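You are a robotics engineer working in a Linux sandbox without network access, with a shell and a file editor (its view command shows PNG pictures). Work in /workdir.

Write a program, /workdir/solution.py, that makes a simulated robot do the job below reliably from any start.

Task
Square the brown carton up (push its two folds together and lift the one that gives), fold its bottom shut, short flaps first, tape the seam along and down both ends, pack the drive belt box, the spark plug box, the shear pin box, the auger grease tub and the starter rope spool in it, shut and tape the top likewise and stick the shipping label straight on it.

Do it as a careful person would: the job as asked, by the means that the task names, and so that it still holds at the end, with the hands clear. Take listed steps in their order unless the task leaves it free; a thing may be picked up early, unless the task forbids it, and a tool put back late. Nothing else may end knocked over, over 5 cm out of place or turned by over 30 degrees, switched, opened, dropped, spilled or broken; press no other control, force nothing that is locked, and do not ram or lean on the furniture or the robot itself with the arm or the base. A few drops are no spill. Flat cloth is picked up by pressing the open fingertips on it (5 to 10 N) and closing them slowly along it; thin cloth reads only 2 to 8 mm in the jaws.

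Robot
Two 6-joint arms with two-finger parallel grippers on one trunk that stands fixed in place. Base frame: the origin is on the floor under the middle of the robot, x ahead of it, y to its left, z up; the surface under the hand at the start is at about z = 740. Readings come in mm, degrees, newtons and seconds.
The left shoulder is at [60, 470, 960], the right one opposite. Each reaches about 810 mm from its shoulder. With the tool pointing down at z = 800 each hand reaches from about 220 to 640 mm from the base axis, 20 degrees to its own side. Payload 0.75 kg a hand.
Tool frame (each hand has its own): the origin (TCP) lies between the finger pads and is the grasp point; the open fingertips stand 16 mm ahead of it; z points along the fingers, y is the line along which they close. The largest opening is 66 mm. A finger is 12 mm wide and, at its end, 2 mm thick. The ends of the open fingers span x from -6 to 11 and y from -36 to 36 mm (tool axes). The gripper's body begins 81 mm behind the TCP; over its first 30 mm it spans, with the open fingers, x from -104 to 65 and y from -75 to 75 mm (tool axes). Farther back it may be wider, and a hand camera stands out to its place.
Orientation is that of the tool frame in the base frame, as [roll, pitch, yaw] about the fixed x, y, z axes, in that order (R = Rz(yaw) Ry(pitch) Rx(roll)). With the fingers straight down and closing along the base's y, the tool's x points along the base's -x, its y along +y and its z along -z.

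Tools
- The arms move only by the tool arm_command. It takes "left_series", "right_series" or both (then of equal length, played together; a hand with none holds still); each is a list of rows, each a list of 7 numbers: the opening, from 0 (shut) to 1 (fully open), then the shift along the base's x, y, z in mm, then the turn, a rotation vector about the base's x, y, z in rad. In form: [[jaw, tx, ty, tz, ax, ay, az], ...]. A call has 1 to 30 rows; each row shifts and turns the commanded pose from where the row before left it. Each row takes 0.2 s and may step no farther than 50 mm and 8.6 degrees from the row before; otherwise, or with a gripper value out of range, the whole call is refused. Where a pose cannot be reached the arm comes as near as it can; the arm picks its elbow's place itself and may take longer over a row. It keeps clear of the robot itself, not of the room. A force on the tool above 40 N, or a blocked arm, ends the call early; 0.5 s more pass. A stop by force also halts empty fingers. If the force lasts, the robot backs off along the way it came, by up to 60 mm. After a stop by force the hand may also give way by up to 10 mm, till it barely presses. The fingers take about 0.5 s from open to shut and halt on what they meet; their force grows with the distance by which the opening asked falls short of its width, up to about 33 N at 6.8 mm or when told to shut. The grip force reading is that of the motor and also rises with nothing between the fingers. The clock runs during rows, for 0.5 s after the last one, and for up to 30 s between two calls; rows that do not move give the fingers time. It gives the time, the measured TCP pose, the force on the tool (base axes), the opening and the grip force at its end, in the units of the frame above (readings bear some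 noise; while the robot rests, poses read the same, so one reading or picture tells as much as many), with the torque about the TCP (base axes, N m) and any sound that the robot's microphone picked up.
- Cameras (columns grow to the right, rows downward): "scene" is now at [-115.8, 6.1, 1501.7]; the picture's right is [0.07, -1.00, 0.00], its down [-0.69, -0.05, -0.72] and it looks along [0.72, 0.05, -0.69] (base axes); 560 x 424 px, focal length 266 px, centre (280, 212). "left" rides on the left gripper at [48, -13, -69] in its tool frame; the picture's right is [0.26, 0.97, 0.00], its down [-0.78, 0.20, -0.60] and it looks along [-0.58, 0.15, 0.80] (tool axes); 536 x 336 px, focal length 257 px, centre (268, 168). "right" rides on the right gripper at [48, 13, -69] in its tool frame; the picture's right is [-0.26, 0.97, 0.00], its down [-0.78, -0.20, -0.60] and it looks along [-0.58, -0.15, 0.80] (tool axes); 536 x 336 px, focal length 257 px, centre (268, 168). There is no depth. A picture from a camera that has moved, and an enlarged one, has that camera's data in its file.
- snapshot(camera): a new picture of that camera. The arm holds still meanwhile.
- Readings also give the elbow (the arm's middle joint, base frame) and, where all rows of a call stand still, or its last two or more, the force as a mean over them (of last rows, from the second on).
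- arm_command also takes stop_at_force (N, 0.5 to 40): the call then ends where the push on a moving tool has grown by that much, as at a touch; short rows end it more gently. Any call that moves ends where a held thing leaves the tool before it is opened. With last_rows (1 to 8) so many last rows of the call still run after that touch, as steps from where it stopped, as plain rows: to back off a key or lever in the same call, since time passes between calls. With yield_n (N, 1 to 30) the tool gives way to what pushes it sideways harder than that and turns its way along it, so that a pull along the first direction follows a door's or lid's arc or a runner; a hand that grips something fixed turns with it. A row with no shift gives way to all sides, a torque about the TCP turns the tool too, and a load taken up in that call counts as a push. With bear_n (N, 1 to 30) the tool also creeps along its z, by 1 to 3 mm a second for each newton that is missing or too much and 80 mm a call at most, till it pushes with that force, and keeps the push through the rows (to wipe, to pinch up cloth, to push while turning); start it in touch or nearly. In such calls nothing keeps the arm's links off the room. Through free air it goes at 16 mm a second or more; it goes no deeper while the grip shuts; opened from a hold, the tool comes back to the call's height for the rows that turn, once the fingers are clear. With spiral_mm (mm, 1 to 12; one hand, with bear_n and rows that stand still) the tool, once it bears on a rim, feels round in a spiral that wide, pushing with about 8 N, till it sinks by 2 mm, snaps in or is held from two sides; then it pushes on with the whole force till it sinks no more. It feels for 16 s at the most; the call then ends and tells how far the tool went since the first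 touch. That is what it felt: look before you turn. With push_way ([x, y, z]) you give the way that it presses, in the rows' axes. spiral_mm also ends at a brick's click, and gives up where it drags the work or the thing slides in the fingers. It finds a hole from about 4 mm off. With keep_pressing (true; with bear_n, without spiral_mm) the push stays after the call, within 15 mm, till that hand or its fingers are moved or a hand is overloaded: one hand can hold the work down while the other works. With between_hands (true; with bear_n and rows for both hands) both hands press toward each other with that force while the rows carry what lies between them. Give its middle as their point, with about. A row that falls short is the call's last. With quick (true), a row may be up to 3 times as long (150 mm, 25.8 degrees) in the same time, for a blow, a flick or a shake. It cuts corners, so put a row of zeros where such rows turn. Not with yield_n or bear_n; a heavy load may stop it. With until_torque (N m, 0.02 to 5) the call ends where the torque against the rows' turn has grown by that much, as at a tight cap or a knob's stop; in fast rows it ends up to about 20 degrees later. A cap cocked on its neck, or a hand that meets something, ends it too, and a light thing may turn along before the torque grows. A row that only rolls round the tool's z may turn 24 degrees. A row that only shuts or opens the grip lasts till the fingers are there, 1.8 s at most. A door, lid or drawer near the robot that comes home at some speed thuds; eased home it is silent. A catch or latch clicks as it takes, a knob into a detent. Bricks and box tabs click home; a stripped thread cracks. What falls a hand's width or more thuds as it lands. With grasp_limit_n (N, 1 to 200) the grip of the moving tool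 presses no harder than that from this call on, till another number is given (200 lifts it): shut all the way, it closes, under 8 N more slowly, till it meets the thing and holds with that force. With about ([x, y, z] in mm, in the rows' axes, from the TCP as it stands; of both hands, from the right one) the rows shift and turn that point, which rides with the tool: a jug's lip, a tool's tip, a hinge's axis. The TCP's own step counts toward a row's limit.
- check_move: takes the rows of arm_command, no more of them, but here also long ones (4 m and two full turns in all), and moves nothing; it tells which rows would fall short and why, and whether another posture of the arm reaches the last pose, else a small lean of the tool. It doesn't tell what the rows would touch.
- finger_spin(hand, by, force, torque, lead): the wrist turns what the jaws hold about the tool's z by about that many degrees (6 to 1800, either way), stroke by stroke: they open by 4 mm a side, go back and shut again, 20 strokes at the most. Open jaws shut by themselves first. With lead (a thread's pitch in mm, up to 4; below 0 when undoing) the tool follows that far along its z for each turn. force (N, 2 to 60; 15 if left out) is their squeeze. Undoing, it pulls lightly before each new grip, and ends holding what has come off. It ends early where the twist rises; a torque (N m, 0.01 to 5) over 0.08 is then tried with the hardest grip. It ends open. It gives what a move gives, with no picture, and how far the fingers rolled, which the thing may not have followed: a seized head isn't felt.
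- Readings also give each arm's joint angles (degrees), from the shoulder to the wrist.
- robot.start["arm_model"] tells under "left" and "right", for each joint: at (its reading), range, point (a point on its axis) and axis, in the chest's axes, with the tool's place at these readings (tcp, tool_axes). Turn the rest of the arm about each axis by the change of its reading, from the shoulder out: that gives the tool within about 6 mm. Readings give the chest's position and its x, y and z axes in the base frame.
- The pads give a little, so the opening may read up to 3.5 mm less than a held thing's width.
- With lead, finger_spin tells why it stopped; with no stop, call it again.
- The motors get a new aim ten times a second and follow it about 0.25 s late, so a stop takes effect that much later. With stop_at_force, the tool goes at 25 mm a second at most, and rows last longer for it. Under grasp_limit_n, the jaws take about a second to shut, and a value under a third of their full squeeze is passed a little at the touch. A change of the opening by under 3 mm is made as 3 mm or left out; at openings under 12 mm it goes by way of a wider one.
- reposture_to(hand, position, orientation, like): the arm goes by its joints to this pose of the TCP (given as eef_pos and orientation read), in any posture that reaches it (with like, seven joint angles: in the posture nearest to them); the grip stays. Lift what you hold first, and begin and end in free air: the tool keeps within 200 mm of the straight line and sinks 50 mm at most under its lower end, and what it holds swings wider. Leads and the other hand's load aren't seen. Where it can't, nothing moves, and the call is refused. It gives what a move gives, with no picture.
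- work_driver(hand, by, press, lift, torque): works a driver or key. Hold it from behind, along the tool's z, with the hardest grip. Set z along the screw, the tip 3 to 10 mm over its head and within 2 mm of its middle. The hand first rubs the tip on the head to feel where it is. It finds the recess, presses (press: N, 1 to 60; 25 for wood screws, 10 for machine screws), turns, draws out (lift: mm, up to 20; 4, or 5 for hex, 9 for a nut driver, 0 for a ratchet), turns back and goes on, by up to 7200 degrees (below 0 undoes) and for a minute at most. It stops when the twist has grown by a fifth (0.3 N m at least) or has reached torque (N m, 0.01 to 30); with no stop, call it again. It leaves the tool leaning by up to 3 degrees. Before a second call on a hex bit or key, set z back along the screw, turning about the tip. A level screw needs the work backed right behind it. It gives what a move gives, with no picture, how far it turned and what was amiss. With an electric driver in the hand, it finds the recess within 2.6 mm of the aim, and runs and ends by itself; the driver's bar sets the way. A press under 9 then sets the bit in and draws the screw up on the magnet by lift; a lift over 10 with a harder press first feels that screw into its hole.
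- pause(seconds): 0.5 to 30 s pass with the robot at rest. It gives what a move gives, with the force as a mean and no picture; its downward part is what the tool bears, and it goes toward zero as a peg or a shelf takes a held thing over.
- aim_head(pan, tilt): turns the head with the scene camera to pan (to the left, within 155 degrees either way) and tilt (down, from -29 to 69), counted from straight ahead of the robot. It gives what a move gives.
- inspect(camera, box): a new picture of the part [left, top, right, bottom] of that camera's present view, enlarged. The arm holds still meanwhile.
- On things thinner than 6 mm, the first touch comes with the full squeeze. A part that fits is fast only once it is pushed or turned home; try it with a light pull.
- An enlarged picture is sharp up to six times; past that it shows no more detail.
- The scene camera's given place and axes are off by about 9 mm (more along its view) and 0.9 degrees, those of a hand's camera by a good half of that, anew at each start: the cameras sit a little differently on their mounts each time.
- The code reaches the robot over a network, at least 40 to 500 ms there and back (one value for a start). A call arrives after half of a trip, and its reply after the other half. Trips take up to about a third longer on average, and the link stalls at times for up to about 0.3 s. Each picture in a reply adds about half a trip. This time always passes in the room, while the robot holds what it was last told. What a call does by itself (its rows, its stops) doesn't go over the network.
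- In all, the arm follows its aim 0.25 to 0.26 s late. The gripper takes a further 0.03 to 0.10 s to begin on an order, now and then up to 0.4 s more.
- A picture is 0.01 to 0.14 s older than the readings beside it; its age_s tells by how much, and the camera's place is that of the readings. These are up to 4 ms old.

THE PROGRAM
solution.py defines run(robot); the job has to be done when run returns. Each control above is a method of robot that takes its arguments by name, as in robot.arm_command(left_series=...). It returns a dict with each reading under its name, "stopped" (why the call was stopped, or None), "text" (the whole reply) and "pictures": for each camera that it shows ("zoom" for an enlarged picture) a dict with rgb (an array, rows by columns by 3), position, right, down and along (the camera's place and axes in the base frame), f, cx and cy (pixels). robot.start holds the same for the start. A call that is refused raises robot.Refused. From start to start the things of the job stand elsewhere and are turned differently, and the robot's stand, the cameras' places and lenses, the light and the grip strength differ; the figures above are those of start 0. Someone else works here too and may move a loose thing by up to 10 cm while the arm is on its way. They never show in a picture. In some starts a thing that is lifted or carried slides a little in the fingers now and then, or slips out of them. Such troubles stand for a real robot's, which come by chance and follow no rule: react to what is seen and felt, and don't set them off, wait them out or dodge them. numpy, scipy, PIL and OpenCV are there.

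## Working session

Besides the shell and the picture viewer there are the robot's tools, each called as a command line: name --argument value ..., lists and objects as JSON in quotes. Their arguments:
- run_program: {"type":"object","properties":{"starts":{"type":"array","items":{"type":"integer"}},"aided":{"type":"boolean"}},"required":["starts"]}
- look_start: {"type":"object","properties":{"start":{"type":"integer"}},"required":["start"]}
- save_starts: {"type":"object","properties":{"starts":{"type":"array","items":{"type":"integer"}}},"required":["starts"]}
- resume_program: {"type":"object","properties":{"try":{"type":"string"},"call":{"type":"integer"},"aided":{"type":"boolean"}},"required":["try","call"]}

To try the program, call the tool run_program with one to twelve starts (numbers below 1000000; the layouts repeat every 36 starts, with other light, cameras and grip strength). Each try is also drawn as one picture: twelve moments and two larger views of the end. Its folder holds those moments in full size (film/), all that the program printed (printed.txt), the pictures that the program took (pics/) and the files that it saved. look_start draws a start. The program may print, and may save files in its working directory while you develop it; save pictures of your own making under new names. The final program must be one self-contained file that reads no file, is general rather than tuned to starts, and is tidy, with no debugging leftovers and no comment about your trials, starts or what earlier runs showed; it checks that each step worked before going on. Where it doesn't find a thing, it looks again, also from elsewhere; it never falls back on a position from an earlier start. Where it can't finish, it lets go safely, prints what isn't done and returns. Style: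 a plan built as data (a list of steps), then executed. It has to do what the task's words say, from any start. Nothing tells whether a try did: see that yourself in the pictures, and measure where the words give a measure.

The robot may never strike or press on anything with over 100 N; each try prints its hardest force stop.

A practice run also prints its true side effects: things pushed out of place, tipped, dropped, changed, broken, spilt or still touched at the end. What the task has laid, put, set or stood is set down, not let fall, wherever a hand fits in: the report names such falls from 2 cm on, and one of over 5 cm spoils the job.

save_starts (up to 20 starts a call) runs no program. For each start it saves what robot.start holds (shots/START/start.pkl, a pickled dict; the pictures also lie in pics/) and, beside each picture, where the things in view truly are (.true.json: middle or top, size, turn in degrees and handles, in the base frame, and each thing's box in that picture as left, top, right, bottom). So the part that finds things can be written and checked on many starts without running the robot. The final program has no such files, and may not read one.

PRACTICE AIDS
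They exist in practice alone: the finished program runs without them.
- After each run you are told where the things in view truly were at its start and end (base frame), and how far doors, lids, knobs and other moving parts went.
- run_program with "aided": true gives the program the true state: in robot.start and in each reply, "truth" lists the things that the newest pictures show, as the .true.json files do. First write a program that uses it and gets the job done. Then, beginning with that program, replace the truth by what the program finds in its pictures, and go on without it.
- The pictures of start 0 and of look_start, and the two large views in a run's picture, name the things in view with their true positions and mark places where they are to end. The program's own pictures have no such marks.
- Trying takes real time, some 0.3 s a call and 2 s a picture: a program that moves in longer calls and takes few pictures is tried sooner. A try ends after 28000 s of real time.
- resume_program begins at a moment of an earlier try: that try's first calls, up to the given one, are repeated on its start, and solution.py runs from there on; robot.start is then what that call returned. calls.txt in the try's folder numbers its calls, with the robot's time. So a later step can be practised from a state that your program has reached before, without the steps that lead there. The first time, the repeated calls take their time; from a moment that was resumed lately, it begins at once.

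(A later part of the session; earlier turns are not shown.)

```bash
cd /workdir/s2; cat d_things.py e_eyes.py f_find.py h_plan.py
```

```text
# ---------------------------------------------------------------- the things on the bench

LONG, SHORT, WALL, FLAP, BOARD = 220.0, 150.0, 101.0, 76.0, 3.2
SHORT_SIDES, LONG_SIDES = (0, 2), (1, 3)
HALF = vec(LONG / 2 + BOARD, SHORT / 2 + BOARD)
ON_FLAPS, UPRIGHT = 916.5, 844.0  # height of the rim
FLAT_TOP, FLOOR = 751.0, 749.0


class Carton:
    """Four walls and eight flaps.

    The frame lies in the middle of the rim that is being worked on, with x along the seam and z out of the opening.
    Sides 0 to 3 face +x, +y, -x and -y; shear is the angle between the walls; flaps count inward from in line with them.
    """

    def __init__(self, rim, shear, flaps, far_flaps):
        self.rim, self.shear, self.flaps, self.far_flaps = rim, shear, vec(*flaps), vec(*far_flaps)

    @classmethod
    def lying(cls, middle, yaw, shear=2.0):
        """The carton on its front wall, with its bottom as the rim."""
        R = np.column_stack([heading(yaw), -Z, heading(yaw + 90)])
        return cls(Pose(vec(*middle[:2], TABLE + BOARD + SHORT / 2 * sin(shear)) + WALL / 2 * R[:, 2], R), shear, [0] * 4, [0] * 4)

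    @property
    def middle(self):
        return self.rim @ (-WALL / 2 * Z)

    @property
    def stands(self):
        return self.rim.R[2, 2] > 0.9

    def holds(self, point):
        x, y, z = self.rim.inv() @ point
        return self.stands and abs(x) < HALF[0] and abs(y) < HALF[1] and -WALL < z < -30

    def at(self, rim):
        return Carton(rim, self.shear, self.flaps, self.far_flaps)

    def facing_left(self):
        """The same carton with its frame turned, if need be, so that side 0 is the one for the left hand."""
        if cos(self.rim.yaw - 125) > 0:
            return self
        return Carton(self.rim.rolled(), self.shear, np.roll(self.flaps, 2), np.roll(self.far_flaps, 2))

    def from_other_end(self):
        order = [0, 3, 2, 1]
        return Carton(self.rim @ Pose(-WALL * Z, turn(X, 180)), 180 - self.shear, self.far_flaps[order], self.flaps[order])

    def wall(self, side):
        """A wall's frame, in the middle of its edge at the rim: x along that edge and y outward."""
        middle = (LONG / 2 * X, SHORT / 2 * heading(self.shear))[side % 2] * (1 if side < 2 else -1)
        R = turn(Z, (self.shear - 180, 0, self.shear, 180)[side])
        return self.rim @ Pose(middle + BOARD / 2 * R[:, 1], R)

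    def flap(self, side, angle, far=False):
        """A flap's frame, in the middle of its crease: x along the crease, y out of its outer face, z to its free edge."""
        drop = 4.0 * (side in SHORT_SIDES)
        crease = Pose((drop - WALL) * Z, turn(Y, 180)) if far else Pose(-drop * Z)
        return self.wall(side) @ crease @ Pose(0 * Z, turn(X, angle))

    def panels(self, without=()):
        """Walls, flaps (but for those on some sides of the rim) and far flaps, as blocks."""
        walls, flaps, far_flaps = [], [], []
        for side, width in enumerate((SHORT, LONG) * 2):
            height = WALL - 8.0 * (side in SHORT_SIDES)
            walls.append(Block(self.wall(side) @ Pose(-WALL / 2 * Z), (width + BOARD, BOARD, height)))
            far_flaps.append(Block(self.flap(side, self.far_flaps[side], True) @ Pose(FLAP / 2 * Z), (width - 4, BOARD, FLAP)))
            if side not in without:
                flaps.append(Block(self.flap(side, self.flaps[side]) @ Pose(FLAP / 2 * Z), (width - 4, BOARD, FLAP)))
        return walls + flaps + far_flaps

    def blocks(self):
        if self.shear < 10:
            return [Block(level(*self.middle, self.rim.yaw), (LONG + SHORT + 4, WALL + 2 * FLAP, 14))]
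        return self.panels()


class Good:
    """One of the things to pack: its length, width and height, and its slot (x, y) in the carton."""

    def __init__(self, name, size, slot, is_round=False):
        self.name, self.size, self.slot, self.is_round = name, vec(*size), slot, is_round
        self.pose, self.packed = None, False

    def outline(self):
        """Points on its edges, in its own frame."""
        if self.is_round:
            return np.array([heading(a) + z * Z for a in range(0, 360, 30) for z in (-1, 1)]) * self.size / 2
        return grid(np.linspace(-1, 1, 5), (-1, 1), (-1, 1)) * self.size / 2

    def blocks(self):
        if self.pose is None or self.packed:
            return []
        if self.is_round:
            return [Block(self.pose.rolled(a), self.size * [0.92, 0.4, 1]) for a in (0, 45, 90, 135)]
        return [Block(self.pose, self.size)]


GOODS = [('drive belt box', (115, 48, 26), (-40, -33)),
         ('spark plug box', (86, 26, 24), (-57, 33)),
         ('shear pin box', (64, 42, 28), (60, -33)),
         ('auger grease tub', (49, 49, 36), (17, 33), True),
         ('starter rope spool', (48, 48, 30), (73, 33), True)]

# The tape gun's frame lies in its roller, with x from the handle to the head and z along the roller's axle.
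ROLLER = 12.0
GUN_PARTS = [((-234, 33.5, 0), (120, 22, 32)), ((-105.5, 59.5, 0), (108, 108, 56)), ((-85, 22, 0), (196, 68, 56))]
GUN_BALLS = np.vstack([[[x, 33.5, 0, 18] for x in (-280, -250, -220, -170, -140)],
                       [[*(vec(-105.5, 59.5, z) + 42 * heading(a)), 12] for a in range(0, 360, 40) for z in (-15, 15)],
                       grid((-70, -35, 0), [0], (-16, 16), [12])])
GUN_GRIP = Pose([-201.6, 33.5, -9.4], axes(leaning(X, 50), -Y))  # the tool in the frame of the gun as it hangs in the jaws


class Gun:
    def __init__(self, pose):
        self.pose = pose  # where it lies, or lay before it was taken
        self.grip = None  # the tool in its frame while it is held

    def blocks(self):
        return [] if self.grip else [Block(self.pose @ Pose(middle), size) for middle, size in GUN_PARTS]


LABEL = vec(114, 76)


class Feeder:
    """The label's feeder; its frame lies in the middle of the waiting label, with x from the label's free end inward."""

    def __init__(self, pose):
        self.pose = pose

    def blocks(self):
        return [Block(self.pose @ Pose([26, 0, -38]), (118, 120, 74))]


class Leaflet:
    """The board with the instructions; its frame lies in the middle of its foot, with x toward its back."""

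    def __init__(self, pose):
        self.pose = pose

    def blocks(self):
        return [Block(self.pose @ Pose([96, 0, 132], turn(Y, 36)), (10, 420, 328))]


# ---------------------------------------------------------------- looking

# Postures, left and right, from which the hand cameras see the bench at many angles.
SURVEY_POSTURES = [((63, 39, 61, -49, 89, -150), (34, -5, 92, 16, 88, 63)),
                   ((55, 33, 48, -28, 78, -123), (22, -7, 111, 10, 53, 129)),
                   ((51, -3, 132, -80, 36, -44), (50, 31, 61, -16, 62, 150)),
                   ((24, 16, 80, 21, 75, 12), (60, 17, 78, 10, 67, 105)),
                   ((32, 21, 72, -2, 76, 96), (46, 51, 37, 40, 88, 22)),
                   ((7, 14, 104, 45, 71, 95), (72, 19, 75, -33, 75, -78)),
                   ((39, 0, 110, -24, 51, 104), (54, 16, 97, -49, 32, -148)),
                   ((39, 39, 35, 25, 90, 129), (29, 10, 90, 26, 82, -30))]
UNSEEN = [STAND, Block(Pose([450, 0, 780]), (600, 1400, 80)), *Leaflet(Pose([590, 0, TABLE])).blocks()]


class Cameras:
    """Takes pictures and gives them with the true places of their cameras."""

    def __init__(self, rig):
        self.rig = rig
        self.scene_error = np.zeros(6)
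        self.scene = None

    def whole(self):
        self.scene = View(self.rig.call('snapshot', camera='scene')['pictures']['scene'])
        self.scene.place = nudged(self.scene.given, self.scene_error)
        return self.scene

    def zoom(self, point, radius):
        """An enlarged picture from the scene camera that shows so many millimetres around a point."""
        size = vec(*self.scene.rgb.shape[1::-1])
        half = np.clip(self.scene.f * radius / ((point - self.scene.place.p) @ self.scene.place.R[:, 2]), 35, 200) * size / size[1]
        middle = np.clip(self.scene.pixels(point), half, size - half)
        box = [int(round(v)) for v in (*(middle - half), *(middle + half))]
        view = View(self.rig.call('inspect', camera='scene', box=box)['pictures']['zoom'])
        view.place = nudged(view.given, self.scene_error)
        return view

    def tiles(self):
        return [self.zoom(vec(x, y, TABLE), 150) for x in (330, 580) for y in (480, 160, -160, -480)]

    def mount(self, hand, view):
        return forward(hand, self.rig.read_joints(hand)).inv() @ view.given

    def from_hand(self, hand):
        view = View(self.rig.call('snapshot', camera=hand)['pictures'][hand])
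        view.place = nudged(self.rig.pose(hand) @ self.mount(hand, view), self.rig.arms[hand].mount)
        return view

    def calibrate(self):
        """Finds the joints' offsets and the cameras' true places, by tying what the hands see to what the head sees."""
        self.rig.call('aim_head', pan=0, tilt=52)
        self.scene_error = np.zeros(6)
        self.whole()
        grain, ties = Grain(self.tiles()), []
        for postures in SURVEY_POSTURES:
            self.rig.travel(dict(zip(HANDS, np.array(postures, float))), UNSEEN)
            for hand in HANDS:
                view = self.from_hand(hand)
                tie = grain.tie(view, 7.2)
                if tie:
                    ties.append((hand, self.rig.read_joints(hand), self.mount(hand, view), *tie))
        self.rig.travel(dict.fromkeys(HANDS, HOME), UNSEEN)
        if min(sum(tie[0] == hand for tie in ties) for hand in HANDS) < 4:
            raise Stuck('a hand camera does not find the bench')
        x = calibrate(ties, grain.place)
        for arm, own in zip(self.rig.arms.values(), x[:24].reshape(2, 12)):
            arm.offset, arm.mount = own[:6], own[6:]
        self.scene_error = x[24:]
        self.whole()


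class Eyes:
    """What is known of the things on the bench, and the looks that renew it."""

    def __init__(self, robot):
        self.rig = Rig(robot)
        self.cameras = Cameras(self.rig)
        self.goods = [Good(*good) for good in GOODS]
        self.carton = self.gun = self.feeder = self.leaflet = None
        self.label = None  # where it sticks, in the frame of the carton's rim


# ---------------------------------------------------------------- the plan

Step = namedtuple('Step', 'title do is_done arguments tries', defaults=((), 3))


def slide(purpose, place, within):
    return Step(f'slide the carton into reach {purpose}', Job.slide_to, Job.is_at, (place, within), 5)


def spread(end):
    return Step(f'spread the long {end} flaps', Job.spread_long_flaps, Job.long_flaps_are_spread)


def shut(end):
    return [Step(f'fold the short {end} flaps down', Job.crease_short_flaps, Job.short_flaps_stay_down),
            Step(f'fold the long {end} flaps', Job.fold_long_flaps, Job.long_flaps_are_folded)]


def tape(end):
    return [slide(f'to start taping its {end}', START_PLACE, 12),
            Step('take the tape gun', Job.take_gun, Job.holds_gun),
            Step(f'tape the {end} from one end', Job.tape, Job.is_taped, ('start',)),
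            slide(f'to finish taping its {end}', FINISH_PLACE, 24),
            Step(f'tape the {end} to the other end', Job.tape, Job.is_taped, ('finish',)),
            Step('put the tape gun back', Job.put_gun_back, Job.has_left_gun)]


PLAN = [Step('look over the bench', Job.survey, Job.knows_the_bench),
        Step('make room for the carton', Job.put_a_good_aside, Job.goods_are_at_hand, tries=14),
        Step('draw the flat carton into reach', Job.drag_flat_carton, Job.lies_to_hand, tries=6),
        Step('square the carton up', Job.square_up, Job.is_squared),
        Step('stand it bottom up', Job.stand_up, Job.stands),
        slide('to fold its bottom', FOLDING_PLACE, 16),
        Step('fold the short bottom flaps in', Job.fold_short_flaps_in, Job.short_flaps_are_in),
        spread('bottom'),
        *shut('bottom'),
        *tape('bottom'),
        Step('turn the carton over', Job.turn_over, Job.is_upright),
        slide('to pack it', PACKING_PLACE, 14),
        spread('top'),
        *(Step(f'pack the {name}', Job.pack, Job.is_packed, (i,), 4) for i, (name, *_) in enumerate(GOODS)),
        *shut('top'),
        *tape('top'),
        Step('slide the carton clear of the feeder', Job.slide_to, Job.feeder_is_clear, (LABELLING_PLACE, 20)),
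        Step('take the label', Job.take_label, Job.holds_label),
        Step('lay the label on the carton', Job.lay_label, Job.label_is_on),
        Step('press the label on', Job.press_label, Job.label_is_pressed)]


def carry_out(job, step):
    """Tries a step until its check holds; tells whether it does."""
    for _ in range(step.tries):
        if step.is_done(job, *step.arguments):
            return True
        try:
            step.do(job, *step.arguments)
        except Stuck as trouble:
            print(f'Trouble as I {step.title}: {trouble}.')
            job.recover()
    return step.is_done(job, *step.arguments)


def run(robot):
    job = Job(robot)
    for i, step in enumerate(PLAN):
        if not carry_out(job, step):
            print('Not done:', '; '.join(step.title for step in PLAN[i:]))
            return
    print('The carton is packed, taped and labelled.')
```

```bash
cd /workdir/s2; sed -n 1,330p g_job.py
```

```text
# ---------------------------------------------------------------- the job

# Places (x, y, heading) where both arms can do their part.
FLAT_PLACE = (370, 45, 90)
FOLDING_PLACE = (348, -25, 136)
PACKING_PLACE = (345, 8, 136)
START_PLACE = (348, 95, 131)  # for the tape's start
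FINISH_PLACE = (392, -62, 155)  # for the tape's finish
LABELLING_PLACE = (395, 10, 155)
TURNING_PLACE = (395, 70, 92)  # of the diagonal about which the carton is turned over

END = HALF[0] + ROLLER  # the roller's middle when it bears on an end wall
TOP = ROLLER + BOARD / 2

# The roller's strokes: its middle (x, z) over the seam, how far the handle leans back, and its push (N) ahead and down.
STROKES = {
    'start': [(-END - 45, 20, 50, 0, 0), (-END - 15, -32, 57, 0, 0), (-END, -32, 57, 11, 0), (-END, 8, 57, 11, 0),
              (-END + 3, 16, 50, 1, 0), (-108, 18, 36, 1, 0), (-100, TOP, 32, 2, 9), (-60, TOP, 22, 2, 9),
              (-20, TOP, 15, 2, 9), (-30, 50, 20, 0, 0), (-70, 90, 35, 0, 0)],
    'finish': [(-50, 70, 0, 0, 0), (-50, TOP + 5, 0, 0, 0), (-45, TOP, 0, 2, 9), (20, TOP, -5, 2, 9), (60, TOP, -20, 2, 9),
               (105, TOP, -34, 2, 9), (108, 36, -36, 0, 0), (END + 18, 30, -48, 0, 0), (END + 14, -2, -58, 0, 0),
               (END, -2, -58, -16, 0), (END, -20, -58, -20, 0), (END, -38, -58, -20, 0), (END + 20, -40, -50, 0, 0),
               (END + 25, 0, -35, 0, 0), (END + 25, 50, -25, 0, 0), (END - 10, 90, -20, 0, 0)]}
LABEL_PLACES = [(0, level(0, -30, 3, 180)), (0, level(0, 30, 3, 180)), (8, level(0, 0, 3, -90))]  # with their costs


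def on_flap(carton, side, key, face, sway, edgewise):
    """Shut fingertips on a flap's outer (1) or inner (-1) face; the key is (flap angle, way from its crease, lean)."""
    angle, reach, lean = key
    along, out, _ = carton.wall(side).R.T
    point = carton.flap(side, angle) @ vec(0, face * (6 if edgewise else 3), reach)
    return tip_pose(point, turn(out, sway) @ axes(leaning(-out, lean), -along if edgewise else out))


def on_corner(carton, corner, depth, gap, lean):
    """Open fingers astride one of the carton's upright edges, each on one wall."""
    out = carton.rim.R @ unit([*corner, 0])
    point = carton.rim @ vec(*(HALF * corner + [corner[1] * SHORT / 2 * cos(carton.shear), 0]), -depth)
    return tip_pose(point + out * (gap - OPENING / 2), axes(leaning(-out, lean), np.cross(Z, out)))


def both_rolls(cost, path):
    return [(cost, path), (cost, [pose.rolled() for pose in path])]


class Job(Eyes):
    """The steps of the job, and the checks that tell whether they are done."""

    def __init__(self, robot):
        super().__init__(robot)
        self.done = set()

    # -------------------------------------------- getting there and back

    def obstacles(self, *without):
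        things = [*self.goods, self.carton, self.gun, self.feeder, self.leaflet]
        return [STAND] + [block for thing in things if thing and thing not in without for block in thing.blocks()]

    def park(self, *hands):
        self.rig.travel(dict.fromkeys(sorted(hands or HANDS, key=lambda h: -self.rig.pose(h).p[2]), HOME), self.obstacles())

    def approach(self, choice, openings=None, watched=None):
        """Brings the hands to the starts of their chosen ways, makes sure that the work is still there, and gives the paths."""
        self.rig.travel({hand: way.postures[0] for hand, way in choice.items()}, self.obstacles(), openings)
        self.rig.settle({hand: way.path[0] for hand, way in choice.items()}, 3)
        if watched and self.has_moved(watched, next(iter(choice))):
            raise Stuck('it has been moved')
        return {hand: way.path for hand, way in choice.items()}

    def approach_to(self, thing, variants, openings, touched=None, enough=12.0):
        """Chooses how the hands will work on a thing, and approaches it."""
        openings = openings if isinstance(openings, dict) else dict.fromkeys(HANDS, openings)
        choice = self.rig.choose(variants, self.obstacles(thing), thing.blocks() if touched is None else touched, openings, enough)
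        return self.approach(choice, openings, thing)

    def move_through(self, paths, part, **how):
        self.rig.move({hand: path[part] for hand, path in paths.items()}, **how)

    def stand_back_and_look(self, expected):
        self.carton = expected
        self.park()
        self.find_carton()

    def recover(self):
        """Draws the hands back from a step that went wrong, and looks at everything anew."""
        for hand, arm in self.rig.arms.items():
            arm.aim = None
            if np.abs(self.rig.joints(hand) - HOME).max() > 5:
                if self.rig.width(hand) < 1.5 or self.rig.reply[hand + '_finger_force'] < 3:
                    arm.held, arm.load = np.zeros((0, 4)), 0.0
                pose = self.rig.pose(hand)
                self.rig.move({hand: [pose.backed(15).shifted(10 * Z), pose.backed(50).shifted(30 * Z)]})
        self.park()
        self.find_carton()

    def survey(self):
        self.rig.travel(dict.fromkeys(HANDS, HOME), UNSEEN)
        self.cameras.calibrate()
        self.find_everything()

    def knows_the_bench(self):
        return all([self.carton, self.gun, self.feeder, *(good.pose for good in self.goods)])

    # -------------------------------------------- the goods

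    def pick_ways(self, hand, good, grip):
        """Ways to take a good with a grip; a box that is met a little askew comes into line as the jaws shut."""
        if good.is_round:
            stances = [(0, yaw, 0) for yaw in range(0, 360, 20)]
        else:
            stances = [(0.4 * abs(skew) + 0.025 * sway ** 2, yaw + skew, sway)
                       for yaw in (0, 180) for skew in (0, -12, 12, -24, 24) for sway in (0, -12, 12, -22, 22)]
        options = []
        for cost, yaw, sway in stances:
            down = level(*good.pose.p, good.pose.yaw + yaw) @ Pose(abs(sway) * 0.27 * Z, turn(X, sway)) @ grip
            options.append((cost, [down.backed(30).shifted(45 * Z), down.backed(35), down, down.shifted(55 * Z)]))
        return self.rig.ways(hand, options, self.obstacles(good), good.blocks(), self.opening_for(good), 10)

    @staticmethod
    def opening_for(good):
        return min(OPENING, good.size[1] + 30)

    @staticmethod
    def grip_on(good, lean):
        return tip_pose(vec(5 * sin(lean), 0, 9 + 6 * abs(sin(lean)) - good.size[2] / 2), axes(leaning(X, lean), Y))

    def plan_transfer(self, hand, good, targets, leans, into=None):
        """The best grip, way to pick and way to put, for taking a good to one of some (cost, pose) targets."""
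        best = np.inf, None
        blocks, touched, rise = self.obstacles(good, into), into.blocks() if into else [], 185 if into else 60
        for lean in leans:
            grip = self.grip_on(good, lean)
            picks = self.pick_ways(hand, good, grip)
            if not picks or picks[0].score + 0.1 * abs(lean) - 10 > best[0]:
                continue
            options = [(cost, [(target @ grip).shifted(rise * Z), target @ grip]) for cost, target in targets]
            puts = self.rig.ways(hand, options, blocks, touched, good.size[1] + 10, 10)
            if puts and picks[0].score + puts[0].score + 0.1 * abs(lean) < best[0]:
                best = picks[0].score + puts[0].score + 0.1 * abs(lean), (grip, picks[0], puts[0])
        return best[1]

    def transfer(self, hand, good, grip, pick, put):
        rig, arm = self.rig, self.rig.arms[hand]
        _, near, down, lifted = self.approach({hand: pick}, {hand: self.opening_for(good)}, good)[hand]
        rig.move({hand: near})
        rig.settle({hand: near})
        rig.move({hand: down}, step=12)
        rig.grip({hand: 0})
        if not good.size[1] - 7 < rig.width(hand) < good.size[1] + 4:
            rig.grip({hand: self.opening_for(good)})
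            raise Stuck(f'the jaws have missed the {good.name}')
        good.pose, arm.held = None, np.c_[grip.inv() @ good.outline(), np.full(len(good.outline()), 2)]
        rig.move({hand: lifted}, step=15)
        above, down = self.approach({hand: put})[hand]
        if rig.width(hand) < good.size[1] - 7:
            raise Stuck(f'the {good.name} has slipped out')
        rig.settle({hand: above}, 1.5)
        rig.move({hand: down.shifted(15 * Z)}, step=15)
        rig.move({hand: down}, step=6, rest=1)
        rig.grip({hand: min(OPENING, good.size[1] + 10)})
        good.pose, arm.held = down @ grip.inv(), np.zeros((0, 4))
        rig.move({hand: above}, step=15)
        self.park(hand)

    def is_at_hand(self, good):
        """Whether a good lies clear of the work on the carton, where the left hand can take it for packing."""
        return ((good.pose @ good.outline())[:, 1].min() > 315
                and all(self.pick_ways('left', good, self.grip_on(good, lean)) for lean in (-21, 0)))

    def goods_are_at_hand(self):
        return all(good.pose and self.is_at_hand(good) for good in self.goods)

    def spots_for(self, good, hand, spots, z):
        """Poses for a good on free spots, lying along the arm's reach, with costs that favour room around it."""
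        others, targets = self.obstacles(good, self.carton), []
        for x, y, cost in spots:
            pose = level(x, y, z + good.size[2] / 2 + 1, azimuth(vec(x, y, 0) - SHOULDER[hand]))
            room = min(block.distance(pose @ good.outline()).min() for block in others)
            if room > 20:
                targets += [(cost + 0.4 * max(0, 50 - room), stance) for stance in (pose, pose.rolled())]
        return sorted(targets, key=lambda target: target[0])[:16]

    def put_a_good_aside(self):
        """Moves one good to the left of the bench; one that is too far off goes first onto the flat carton."""
        self.find_goods(self.goods)
        waiting = [good for good in self.goods if not self.is_at_hand(good)]
        aside = [(x, y, 0.04 * (545 - y) + 0.02 * abs(x - 430)) for x, y in grid(range(290, 600, 15), (360, 385, 430, 455, 480, 520, 545))]
        halfway = [(x, y, 0.03 * abs(y - 40)) for x, y in grid(range(280, 440, 25), range(-50, 100, 25))
                   if self.carton.blocks()[0].distance(vec(x, y, TABLE + 5) + 50 * grid((-1, 1), (-1, 1), [0])).max() < 0]
        moves = [('left', good, aside, TABLE) for good in sorted(waiting, key=lambda good: -good.pose.p[1])]
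        moves += [('right', good, halfway, FLAT_TOP) for good in waiting if good.pose.p[0] > 470]
        for hand, good, spots, z in moves:
            plan = self.plan_transfer(hand, good, self.spots_for(good, hand, spots, z), (0, -20, 20, -35, 35, -50, 50, -62, 62))
            if plan:
                self.transfer(hand, good, *plan)
                return self.find_goods([good])
        raise Stuck('no good can be reached')

    def is_packed(self, index):
        return self.goods[index].packed

    def pack(self, index):
        good, rim = self.goods[index], self.carton.rim
        self.find_goods([good])
        if good.packed:
            return
        x, y = good.slot
        sway = 16 * np.sign(y)
        low = Pose(0 * Z, turn(X, sway)) @ good.outline()
        slot = rim @ Pose([x, y, FLOOR + 2 - low[:, 2].min() - rim.p[2]], turn(X, sway))
        plan = self.plan_transfer('left', good, [(0, slot), (0, slot.rolled())], (0, -8, 8, -15, 15, -21, 21, -27, 27), self.carton)
        if plan is None:
            raise Stuck(f'there is no way to pack the {good.name}')
        self.transfer('left', good, *plan)
        self.find_carton()
        self.find_goods([good])

    # -------------------------------------------- setting the carton up

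    def is_at(self, place, within=12):
        x, y, yaw = place
        return length(self.carton.middle[:2] - [x, y]) < within and abs(wrap(self.carton.rim.yaw - yaw)) < within / 3

    def lies_to_hand(self):
        return self.is_at(FLAT_PLACE, 20)

    def drag_flat_carton(self):
        """Both hands press on the flat carton and draw it to its place, or as far toward it as they can."""
        start, goal = level(*self.carton.middle[:2], FLAT_TOP, self.carton.rim.yaw), level(*FLAT_PLACE[:2], FLAT_TOP, FLAT_PLACE[2])
        others, outline = self.obstacles(self.carton)[1:], grid(np.linspace(-187, 187, 9), np.linspace(-127, 127, 7), [-5])
        variants = []
        for share, lead in itertools.product((1, 0.6, 0.3), (1, 2.5, 0.4)):
            steps = [Pose(start.toward(goal, t ** (1 / lead) * share).p, start.toward(goal, t ** lead * share).R)
                     for t in np.linspace(0, 1, 6)]
            room = [min(block.distance(step @ outline).min() for block in others) for step in steps]
            if min(room) < min(8, room[0] - 2):
                continue
            variant = {hand: [] for hand in HANDS}
            for (hand, side), lean, closing in itertools.product(zip(HANDS, (1, -1)), (15, 30), (X, Y)):
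                spot = steps[3].R.T @ vec(-25, 85 * side, 0)
                path = [tip_pose(step @ spot, axes(leaning(-side * Y, lean), closing)) for step in steps]
                variant[hand] += both_rolls(30 * (1 - share) + 0.1 * lean, [path[0].shifted(40 * Z), *path, path[-1].shifted(40 * Z)])
            variants.append(variant)
        paths = self.approach_to(self.carton, variants, 0)
        down = dict.fromkeys(HANDS, -12 * Z)
        self.move_through(paths, 1, step=10)
        self.rig.press(down)
        self.move_through(paths, slice(2, -1), step=8, push=down)
        self.move_through(paths, -1, step=10)
        end = paths['left'][-2].p + paths['right'][-2].p - paths['left'][1].p - paths['right'][1].p
        turned = azimuth(paths['left'][-2].p - paths['right'][-2].p) - azimuth(paths['left'][1].p - paths['right'][1].p)
        middle = (paths['left'][1].p + paths['right'][1].p) / 2
        self.stand_back_and_look(self.carton.at(self.carton.rim.turned(Z, turned, middle).shifted(end / 2)))

    def is_squared(self):
        return 62 < self.carton.shear < 110

    def square_up(self):
        """The left hand backs one fold; the right pushes the other toward it and lifts it, past square, as card springs back."""
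        rig, u, shear = self.rig, self.carton.rim.R[:, 0], self.carton.shear
        backed_fold = vec(*self.carton.middle[:2], TABLE) + (LONG + SHORT * cos(shear)) / 2 * u

        def backing(point, lean):
            return tip_pose(point, axes(leaning(-u, lean), u))

        def hooking(point, lean):
            R = axes(leaning(u, lean), u)
            return tip_pose(point + OPENING / 2 * R[:, 1], R)

        beside = {'left': backing(backed_fold + 16 * u, 25), 'right': hooking(backed_fold - (LONG + SHORT * cos(shear) + 16) * u, 20)}
        above = (40 + SHORT * sin(shear)) * Z
        self.approach_to(self.carton, [{h: [(0, [p.shifted(above), p])] for h, p in beside.items()}], {'left': 0, 'right': OPENING})
        rig.move(beside, step=12)
        rig.press(dict.fromkeys(HANDS, -4 * Z), 2)
        rig.move({'right': rig.pose('right').shifted((7.5 + SHORT * (sin(shear) - sin(2))) * Z)}, rest=2)
        rig.move({'left': rig.pose('left').shifted(-14 * u), 'right': rig.pose('right').shifted(16 * u)},
                 step=6, push={'left': -3 * Z - 8 * u, 'right': 8 * u})
        back, hook = rig.tip('left'), rig.pose('right') @ vec(0, -OPENING / 2, TIP)

        def slide(angle):
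            return -0.7 * SHORT * (cos(shear) - cos(min(angle, 86))) * u

        def lifted(angle):
            point = hook + SHORT * (u * (cos(shear) - cos(angle)) + Z * (sin(angle) - sin(shear))) + slide(angle)
            return hooking(point, np.interp(angle, [20, 90], [20, 25]))

        for angle, force in ((6, 12), (12, 12), (22, 10), (35, 7), (50, 5), (68, 5), (86, 5)):
            if angle > shear:
                diagonal = unit(u * (LONG + SHORT * cos(angle)) - Z * SHORT * sin(angle))
                rig.move({'left': backing(back + slide(angle) + 2 * (angle > 20) * Z, np.interp(angle, [30, 75], [25, 36])),
                          'right': lifted(angle)}, step=8, push={'left': -force * (diagonal @ u) * u, 'right': force * diagonal})
        rig.press({'right': 4 * u - 14 * Z}, 2)
        rig.move({'left': [rig.pose('left').shifted(70 * u + 30 * Z), rig.pose('left').shifted(130 * u + 170 * Z)]})
        for angle in (95, 105, 120, 135):
            rig.move({'right': lifted(angle)}, step=8, push={'right': 4 * u * (angle < 110) - 14 * Z})
        rig.move({'right': [lifted(angle) for angle in (120, 105, 90, 75)]}, step=12, push={'right': NO_FORCE})
        rig.move({'right': rig.pose('right').shifted(-20 * u + 50 * Z)})
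        self.stand_back_and_look(Carton.lying(backed_fold + slide(86) - (LONG + SHORT * cos(82)) / 2 * u, azimuth(u), 82))

    def stands(self):
        return self.carton.stands

    def stand_up(self):
        """The right hand takes the upper bottom flap and tips the carton onto its open top flaps."""
        rig, carton = self.rig, self.carton
        start = Pose(carton.middle, carton.rim.R)
        u, _, out = start.R.T
        crease = carton.flap(3, carton.flaps[3])
        options = []
        for slant, half_turn in itertools.product((35, 25, 45), (180, 0)):
            grip = tip_pose(crease @ (56 * Z), axes(-out * cos(slant) + u * sin(slant), Z))
            bent = grip.turned(u, 10, crease.p).turned(u, 10)
            goal = level(*FOLDING_PLACE[:2], ON_FLAPS - WALL / 2, FOLDING_PLACE[2] + half_turn)
            swing = wrap(goal.yaw - start.yaw)
            stations = [Pose([*(start.p + share * (goal.p - start.p))[:2], TABLE + z], turn(Z, part * swing) @ turn(u, tilt) @ start.R)
                        for tilt, part, z, share in ((20, 0, 125, 0), (45, 0.1, 170, 0), (70, 0.45, 185, 0.4), (90, 1, 170, 1))]
            carried = [station @ start.inv() @ grip for station in (*stations, goal)]
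            options += both_rolls(0.2 * abs(slant - 35), [bent.backed(45).shifted(40 * Z), bent.backed(45), bent, *carried, carried[-1].backed(50)])
        path = self.approach_to(self.carton, [{'right': options}], 56, touched=[])['right']
        rig.move({'right': path[1]})
        rig.settle({'right': path[1]})
        rig.move({'right': path[2]}, step=15)
        rig.grip({'right': 0})
        if not 0.8 < rig.width('right') < 8:
            rig.grip({'right': 56})
            raise Stuck('the jaws have missed the flap')
        rig.move({'right': path[3:-2]}, step=20)
        rig.move({'right': path[-2]}, step=10, push={'right': -3 * Z})
```

```bash
cd /workdir/s2; sed -n 331,640p g_job.py
```

```text
        rig.grip({'right': 40})
        rig.move({'right': path[-1]})
        self.stand_back_and_look(carton.at(level(*FOLDING_PLACE[:2], ON_FLAPS, FOLDING_PLACE[2])))

    def slide_to(self, place, _within):
        goal = level(*place[:2], self.carton.rim.p[2], place[2])
        if np.abs(self.carton.flaps[list(SHORT_SIDES)]).max() < 20:
            self.lead_by_flap(goal)
        else:
            self.push_by_corners(goal)

    def lead_by_flap(self, goal):
        """One hand pinches a standing short flap and leads the carton over the bench."""
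        rig, carton = self.rig, self.carton
        variants = []
        for hand, side, share in itertools.product(HANDS, SHORT_SIDES, (1, 0.5)):
            flaps = [carton.at(carton.rim.toward(goal, t)).flap(side, carton.flaps[side]) for t in np.linspace(0, share, 7)]
            options = []
            for lean in (0, -20, 20):
                path = [flap @ tip_pose(45 * Z, axes(leaning(X, lean), Y)) for flap in flaps]
                options += both_rolls(30 * (1 - share) + 0.2 * abs(lean), [path[0].shifted(60 * Z), *path, path[-1].shifted(60 * Z)])
            variants.append({hand: options})
        (hand, path), = self.approach_to(carton, variants, 50).items()
        rig.move({hand: path[1]}, step=15)
        rig.grip({hand: 0})
        rig.move({hand: path[2:-1]}, step=15)
        rig.settle({hand: path[-2]})
        rig.grip({hand: 30})
        rig.move({hand: path[-1]})
        self.stand_back_and_look(carton.at(path[-2] @ path[1].inv() @ carton.rim))

    def push_by_corners(self, goal):
        """Both hands take two opposite corners between their fingers; with the gun in the right, the left pushes one alone."""
        carton, alone = self.carton, self.holds_gun()
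        depth = 65 if carton.rim.p[2] > UPRIGHT + 30 else 45
        shift, spin = goal.p - carton.rim.p, np.radians(wrap(goal.yaw - carton.rim.yaw))
        variants = []
        for share, corner in itertools.product((1, 0.6), grid((-1, 1), (-1, 1))):
            steps = [carton.at(carton.rim.toward(goal, t)) for t in np.linspace(0, share, 5)]
            lever = steps[2].rim.R @ vec(*(HALF * corner), 0)
            wobble = alone * abs(np.cross(lever, shift)[2] - 105 ** 2 * spin) / (length(shift) + 1)
            if lever @ (shift if alone else -Y) > 0 or wobble > 70:
                continue
            variants.append({hand: [option for lean in (45, 33, 22, 58) for option in both_rolls(
                25 * (1 - share) + 0.1 * abs(lean - 45) + 0.3 * wobble,
                [on_corner(carton, own, depth - 50, 55, lean), on_corner(carton, own, depth, 25, lean),
                 *(on_corner(step, own, depth, 0, lean) for step in steps),
                 on_corner(steps[-1], own, depth, 25, lean), on_corner(steps[-1], own, depth - 50, 55, lean)])]
                for hand, own in zip(HANDS, [corner] if alone else [corner, -corner])})
        paths = self.approach_to(carton, variants, OPENING, touched=[])
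        self.move_through(paths, 1, step=20)
        self.rig.settle({hand: path[1] for hand, path in paths.items()})
        self.move_through(paths, slice(2, -2), step=10)
        self.move_through(paths, slice(-2, None), step=20)
        self.stand_back_and_look(carton.at(paths['left'][-3] @ paths['left'][2].inv() @ carton.rim))

    def is_upright(self):
        return self.carton.stands and self.carton.rim.p[2] < UPRIGHT + 15

    def turn_over(self):
        """Both hands clamp two opposite corners and roll the carton about the diagonal between them."""
        rig, carton, depth = self.rig, self.carton, 82
        start = carton.rim @ level(0, 0, -depth, -azimuth(HALF))
        end = level(*TURNING_PLACE[:2], UPRIGHT - WALL + depth + 1, TURNING_PLACE[2])
        top = Pose([*end.p[:2], TABLE + 200], end.R)
        keys = [(start.shifted(70 * Z), 0, 40, 60), (start, 0, 40, 25), (start, 0, 40, 0), (start.shifted(40 * Z), 0, 40, 0), (top, 0, 30, 0)]
        keys += [(top, roll, 0, 0) for roll in range(0, 181, 30)]
        keys += [(end.shifted(40 * Z), 180, -28, 0), (end, 180, -28, 0), (end.shifted(15 * Z), 180, -28, 40), (end.shifted(120 * Z), 180, -28, 70)]
        signs = {'left': 1, 'right': -1}

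        def clamp(hand, way, frame, roll, tilt, gap):
            out, tilt = signs[hand] * X, min(tilt, 22) if hand == 'left' else tilt
            grip = tip_pose(signs[hand] * vec(length(HALF) - 31 + gap, 11.7, 0), axes(leaning(-out, 90 - tilt), np.cross(out, Z)))
            return frame @ Pose(0 * Z, turn(X, way * roll)) @ grip

        variants = [{hand: [(0, [clamp(hand, way, *key) for key in keys])] for hand in HANDS} for way in (1, -1)]
        paths = self.approach_to(self.carton, variants, OPENING, touched=[])
        self.move_through(paths, 1, step=20)
        rig.settle({hand: path[1] for hand, path in paths.items()})
        self.move_through(paths, 2, step=8)

        def carry(i, deeper, **how):
            inward = {hand: -signs[hand] * keys[i][0].R[:, 0] for hand in HANDS}
            rig.move({h: paths[h][i].shifted(deeper * inward[h]) for h in HANDS}, push={h: 12 * inward[h] for h in HANDS}, **how)
            return np.mean([(rig.pose(h).p - paths[h][i].p) @ inward[h] for h in HANDS])

        deeper = 0
        for _ in range(3):
            before, deeper = deeper, carry(2, deeper, rest=3)
            if deeper - before < 1.5:
                break
        if deeper > 16:
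            raise Stuck('the hands find no hold on the corners')
        for i in range(3, len(keys) - 2):
            carry(i, deeper, step=14)
        self.move_through(paths, -2, step=8)
        self.move_through(paths, -1)
        turned = carton.at(end @ Pose(0 * Z, turn(X, 180)) @ start.inv() @ carton.rim).from_other_end()
        self.done -= {'start', 'finish'}
        self.stand_back_and_look(turned.at(level(*turned.rim.p[:2], UPRIGHT, turned.rim.yaw)).facing_left())

    # -------------------------------------------- the flaps

    def bend_flaps(self, sides, keys, face, edgewise, rest):
        """Each hand leads one of two opposite flaps through some keys; the flaps spring back to a rest angle."""
        carton = self.carton
        carton.shear = 90
        first = face * min(face * carton.flaps[list(sides)])
        keys = [(first - face * 18, 108, keys[0][2]), (first - face * 18, 60, keys[0][2]),
                *itertools.dropwhile(lambda key: face * key[0] < face * first, keys)]
        variant = {hand: [option for sway in (0, -5, 5, -10, 10, -20, 20) for option in both_rolls(
            0.2 * abs(sway), [on_flap(carton, side, key, face, sway, edgewise) for key in keys])[:2 - edgewise]]
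            for hand, side in zip(HANDS, sides)}
        paths = self.approach_to(carton, [variant], 0, carton.panels(without=sides))
        self.move_through(paths, slice(1, None), step=12)
        carton.flaps[list(sides)] = rest
        self.stand_back_and_look(carton)

    def long_flaps_are_spread(self):
        return self.carton.flaps[list(LONG_SIDES)].max() < -9

    def spread_long_flaps(self):
        """Makes room between them for the gripper."""
        keys = [(-10, 55, 25), (-25, 52, 25), (-45, 50, 25), (-20, 60, 25), (-10, 110, 25)]
        self.bend_flaps((3, 1), keys, -1, True, -17)

    def short_flaps_are_in(self):
        return self.carton.flaps[list(SHORT_SIDES)].min() > 33

    def fold_short_flaps_in(self):
        """Between the long flaps, still standing, they wedge the walls square."""
        keys = [(0, 60, 15), (30, 58, 15), (60, 58, 15), (90, 52, 15), (98, 47, 15), (60, 55, 22), (15, 105, 22)]
        self.bend_flaps(SHORT_SIDES, keys, 1, False, 48)

    def short_flaps_stay_down(self):
        return self.carton.flaps[list(SHORT_SIDES)].min() > 66

    def crease_short_flaps(self):
        """Bends them well past level, so that they stay down."""
        keys = [(0, 60, 15), (35, 58, 15), (70, 55, 15), (100, 55, 15), (120, 55, 8), (135, 55, 3), (148, 55, 0),
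                (130, 50, 5), (90, 45, 15), (20, 100, 15)]
        self.bend_flaps(SHORT_SIDES, keys, 1, True, 78)

    def long_flaps_are_folded(self):
        return self.carton.flaps[list(LONG_SIDES)].min() > 41

    def fold_long_flaps(self):
        keys = [(0, 55, 45), (15, 55, 45), (30, 55, 45), (45, 52, 45), (60, 50, 45), (75, 48, 42), (94, 48, 42), (40, 60, 45), (10, 110, 45)]
        self.bend_flaps((3, 1), keys, 1, False, 47)

    # -------------------------------------------- the tape

    def holds_gun(self):
        return self.gun.grip is not None

    def has_left_gun(self):
        return self.gun.grip is None

    @staticmethod
    def drooping(grip, angles):
        """The tool's way while the gun's head rests on the bench and its handle swings in the jaws."""
        return [grip.shifted(190 * (grip.R[:, 0] * (1 - cos(angle)) + Z * sin(angle))) for angle in angles]

    def take_gun(self):
        rig, arm = self.rig, self.rig.arms['right']
        self.find_gun()
        options = []
        for skew in (0, -4, 4, -8, 8, -12, 12, -16, 16):
            grip = (self.gun.pose @ tip_pose(vec(-196.5, 33.5, -16), axes(-Z, -Y))).turned(Z, skew)
            options.append((0.5 * abs(skew), [grip.shifted(80 * Z), grip, *self.drooping(grip, (10, 20, 30, 40, 50))]))
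        path = self.approach_to(self.gun, [{'right': options}], 50, enough=6)['right']
        rig.move({'right': path[1]}, step=15)
        rig.settle({'right': path[1]}, 1.5)
        rig.grip({'right': 0})
        if not 14 < rig.width('right') < 28:
            rig.grip({'right': 50})
            raise Stuck('the jaws have missed the handle')
        self.gun.taken_from, self.gun.grip = path[1], GUN_GRIP
        arm.load, arm.held = 4.5, placed(GUN_GRIP.inv(), GUN_BALLS)
        rig.move({'right': [*path[2:], path[-1].shifted(90 * Z)]}, step=20)
        self.park('right')
        self.find_gun_in_hand()

    def put_gun_back(self):
        rig, arm, grip = self.rig, self.rig.arms['right'], self.gun.taken_from
        arc = self.drooping(grip, (55, 40, 30, 20, 10, 0))
        rig.travel({'right': inverse('right', arc[0].shifted(80 * Z), 1)}, self.obstacles())
        rig.move({'right': arc[:4]}, step=15)
        arm.load = 2.0
        rig.move({'right': arc[4:]}, step=10)
        self.gun.grip, arm.load, arm.held = None, 0.0, np.zeros((0, 4))
        rig.grip({'right': 50})
        rig.move({'right': grip.shifted(110 * Z)})
        self.park('right')
        self.find_gun()

    def rolling(self, x, z, lean):
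        """The tool's pose for the roller's middle at (x, z) over the seam; the handle leans back by so much."""
        gun = Pose([x, 0, z], np.column_stack([-Z, -X, Y]) @ turn(Z, -lean))
        return self.carton.rim @ gun @ self.gun.grip

    def is_taped(self, part):
        return part in self.done

    def tape(self, part):
        """The left hand holds the carton down while the right rolls on the tape's start or its finish."""
        rig, carton, stroke = self.rig, self.carton, STROKES[part]
        rim, along = carton.rim, carton.rim.R[:, 0]
        if part == 'start':
            holds = [(0.2 * abs(lean - 30), [rim @ tip_pose(vec(45, 0, z), axes(leaning(-X, lean), Y)) for z in (85, 3)])
                     for lean in (30, 20, 40)]
        else:
            holds = [(0.1 * abs(lean - 50), [(rim @ tip_pose(vec(-30, -55, z), axes(leaning(heading(way), lean), heading(way + 90)))).backed(back)
                                             for z, back in ((45, 50), (20, 0), (4, 0))])
                     for lean in (50, 38, 62) for way in (145, 125, 105, 90)]
        rolls = [(0.5 * abs(more), [self.rolling(x, z, lean + more) for x, z, lean, *_ in stroke]) for more in (0, -4, 4, -8, 8)]
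        openings = {'left': OPENING if part == 'start' else 0, 'right': 0}
        choice = rig.choose([{'left': [option for hold in holds for option in both_rolls(*hold)], 'right': rolls}],
                            self.obstacles(carton), carton.panels(without=range(4)), openings, 10)
        hold = self.approach({'left': choice['left']}, openings, carton)['left']
        rig.move({'left': hold[1:]}, step=10)
        rig.press({'left': -20 * Z})
        carton.flaps[:] = 90
        poses = self.approach({'right': choice['right']})['right']
        for pose, (*_, ahead, down) in zip(poses[1:], stroke[1:]):
            if ahead or down:
                rig.move({'right': pose}, step=5, push={'right': ahead * along - down * Z}, rest=1)
            else:
                rig.move({'right': pose}, step=12)
        self.park('right')
        rig.move({'left': hold[-2::-1]}, step=15)
        self.stand_back_and_look(carton)
        self.find_tape(part)

    # -------------------------------------------- the label

    def feeder_is_clear(self, *place):
        return length((self.feeder.pose @ (-140 * X) - self.carton.middle)[:2]) > 235 or self.is_at(*place)

    def holds_label(self):
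        return 'label taken' in self.done

    def take_label(self):
        """Pinches the end that stands out from the feeder, and peels the label off."""
        rig = self.rig
        self.find_feeder()
        options = [option for tilt in (20, 27, 14, 34) for skew in (0, -12, 12, -24, 24) for option in both_rolls(
            0.3 * abs(tilt - 20) + 0.3 * abs(skew),
            [self.feeder.pose @ level(-42, 0, 0, skew) @ tip_pose(vec(x, 0, z), axes(leaning(X, 90 - tilt), Z))
             for x, z in ((-43, 50), (-38, 3), (0, 0), (-3, 15), (-18, 110))])]
        path = self.approach_to(self.feeder, [{'right': options}], 24)['right']
        rig.move({'right': path[1]}, step=15)
        rig.settle({'right': path[1]})
        rig.move({'right': path[2]}, step=8)
        rig.grip({'right': 0})
        rig.move({'right': path[3]}, step=5)
        rig.move({'right': path[4]}, step=10)
        self.label_grip = self.feeder.pose.inv() @ path[2]
        rig.arms['right'].held = placed(self.label_grip.inv(), grid([40], (-35, 0, 35), (-55, 0), [8]))
        if self.label_is_in_hand():
            self.done.add('label taken')

    def label_is_on(self):
        return self.label is not None

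    def lay_label(self):
        """Sets the label's hanging end on the top, and lets the rest down after it."""
        rig, arm = self.rig, self.rig.arms['right']

        def hinged(angle, back=0, up=0):
            return self.label_grip.shifted(vec(99 * (1 - cos(angle)) - back, 0, 99 * sin(angle) + up))

        stroke = [hinged(36, up=40), *map(hinged, (36, 25, 14, 4)), hinged(4, up=5), hinged(4, 30, 5), hinged(4, 60, 50)]
        options = [(cost, [self.carton.rim @ place @ pose for pose in stroke]) for cost, place in LABEL_PLACES]
        path = self.approach_to(self.carton, [{'right': options}], 0)['right']
        rig.move({'right': path[1:5]}, step=6)
        arm.held = np.zeros((0, 4))
        rig.move({'right': path[5]}, jaws={'right': 12}, rest=4)
        rig.move({'right': path[6]}, step=5)
        rig.move({'right': path[7]}, step=10)
        self.stand_back_and_look(self.carton)
        self.find_label()

    def label_is_pressed(self):
        return 'label pressed' in self.done

    def press_label(self):
        """Dabs the label down all over, from its middle outward."""
        label, dabs = self.carton.rim @ self.label, (0, 22, 44, -22, -44)
        variants = [{hand: [option for lean in (0, -15, 15, -30, 30) for option in both_rolls(0.2 * abs(lean), [
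            label @ tip_pose(vec(x, 0, z), axes(leaning(X, lean), Y)) for x, z in ((0, 50), *((x, 0) for x in dabs), (dabs[-1], 50))])]}
            for hand in HANDS]
        (hand, path), = self.approach_to(self.carton, variants, 44).items()
        for pose in path[1:-1]:
            self.rig.move({hand: pose.shifted(8 * Z)}, step=15)
            self.rig.move({hand: pose}, step=4, push={hand: -9 * Z}, rest=3)
            self.rig.move({hand: pose.shifted(8 * Z)}, step=4)
        self.rig.move({hand: path[-1]})
        self.done.add('label pressed')
        self.stand_back_and_look(self.carton)
        self.find_label()
```

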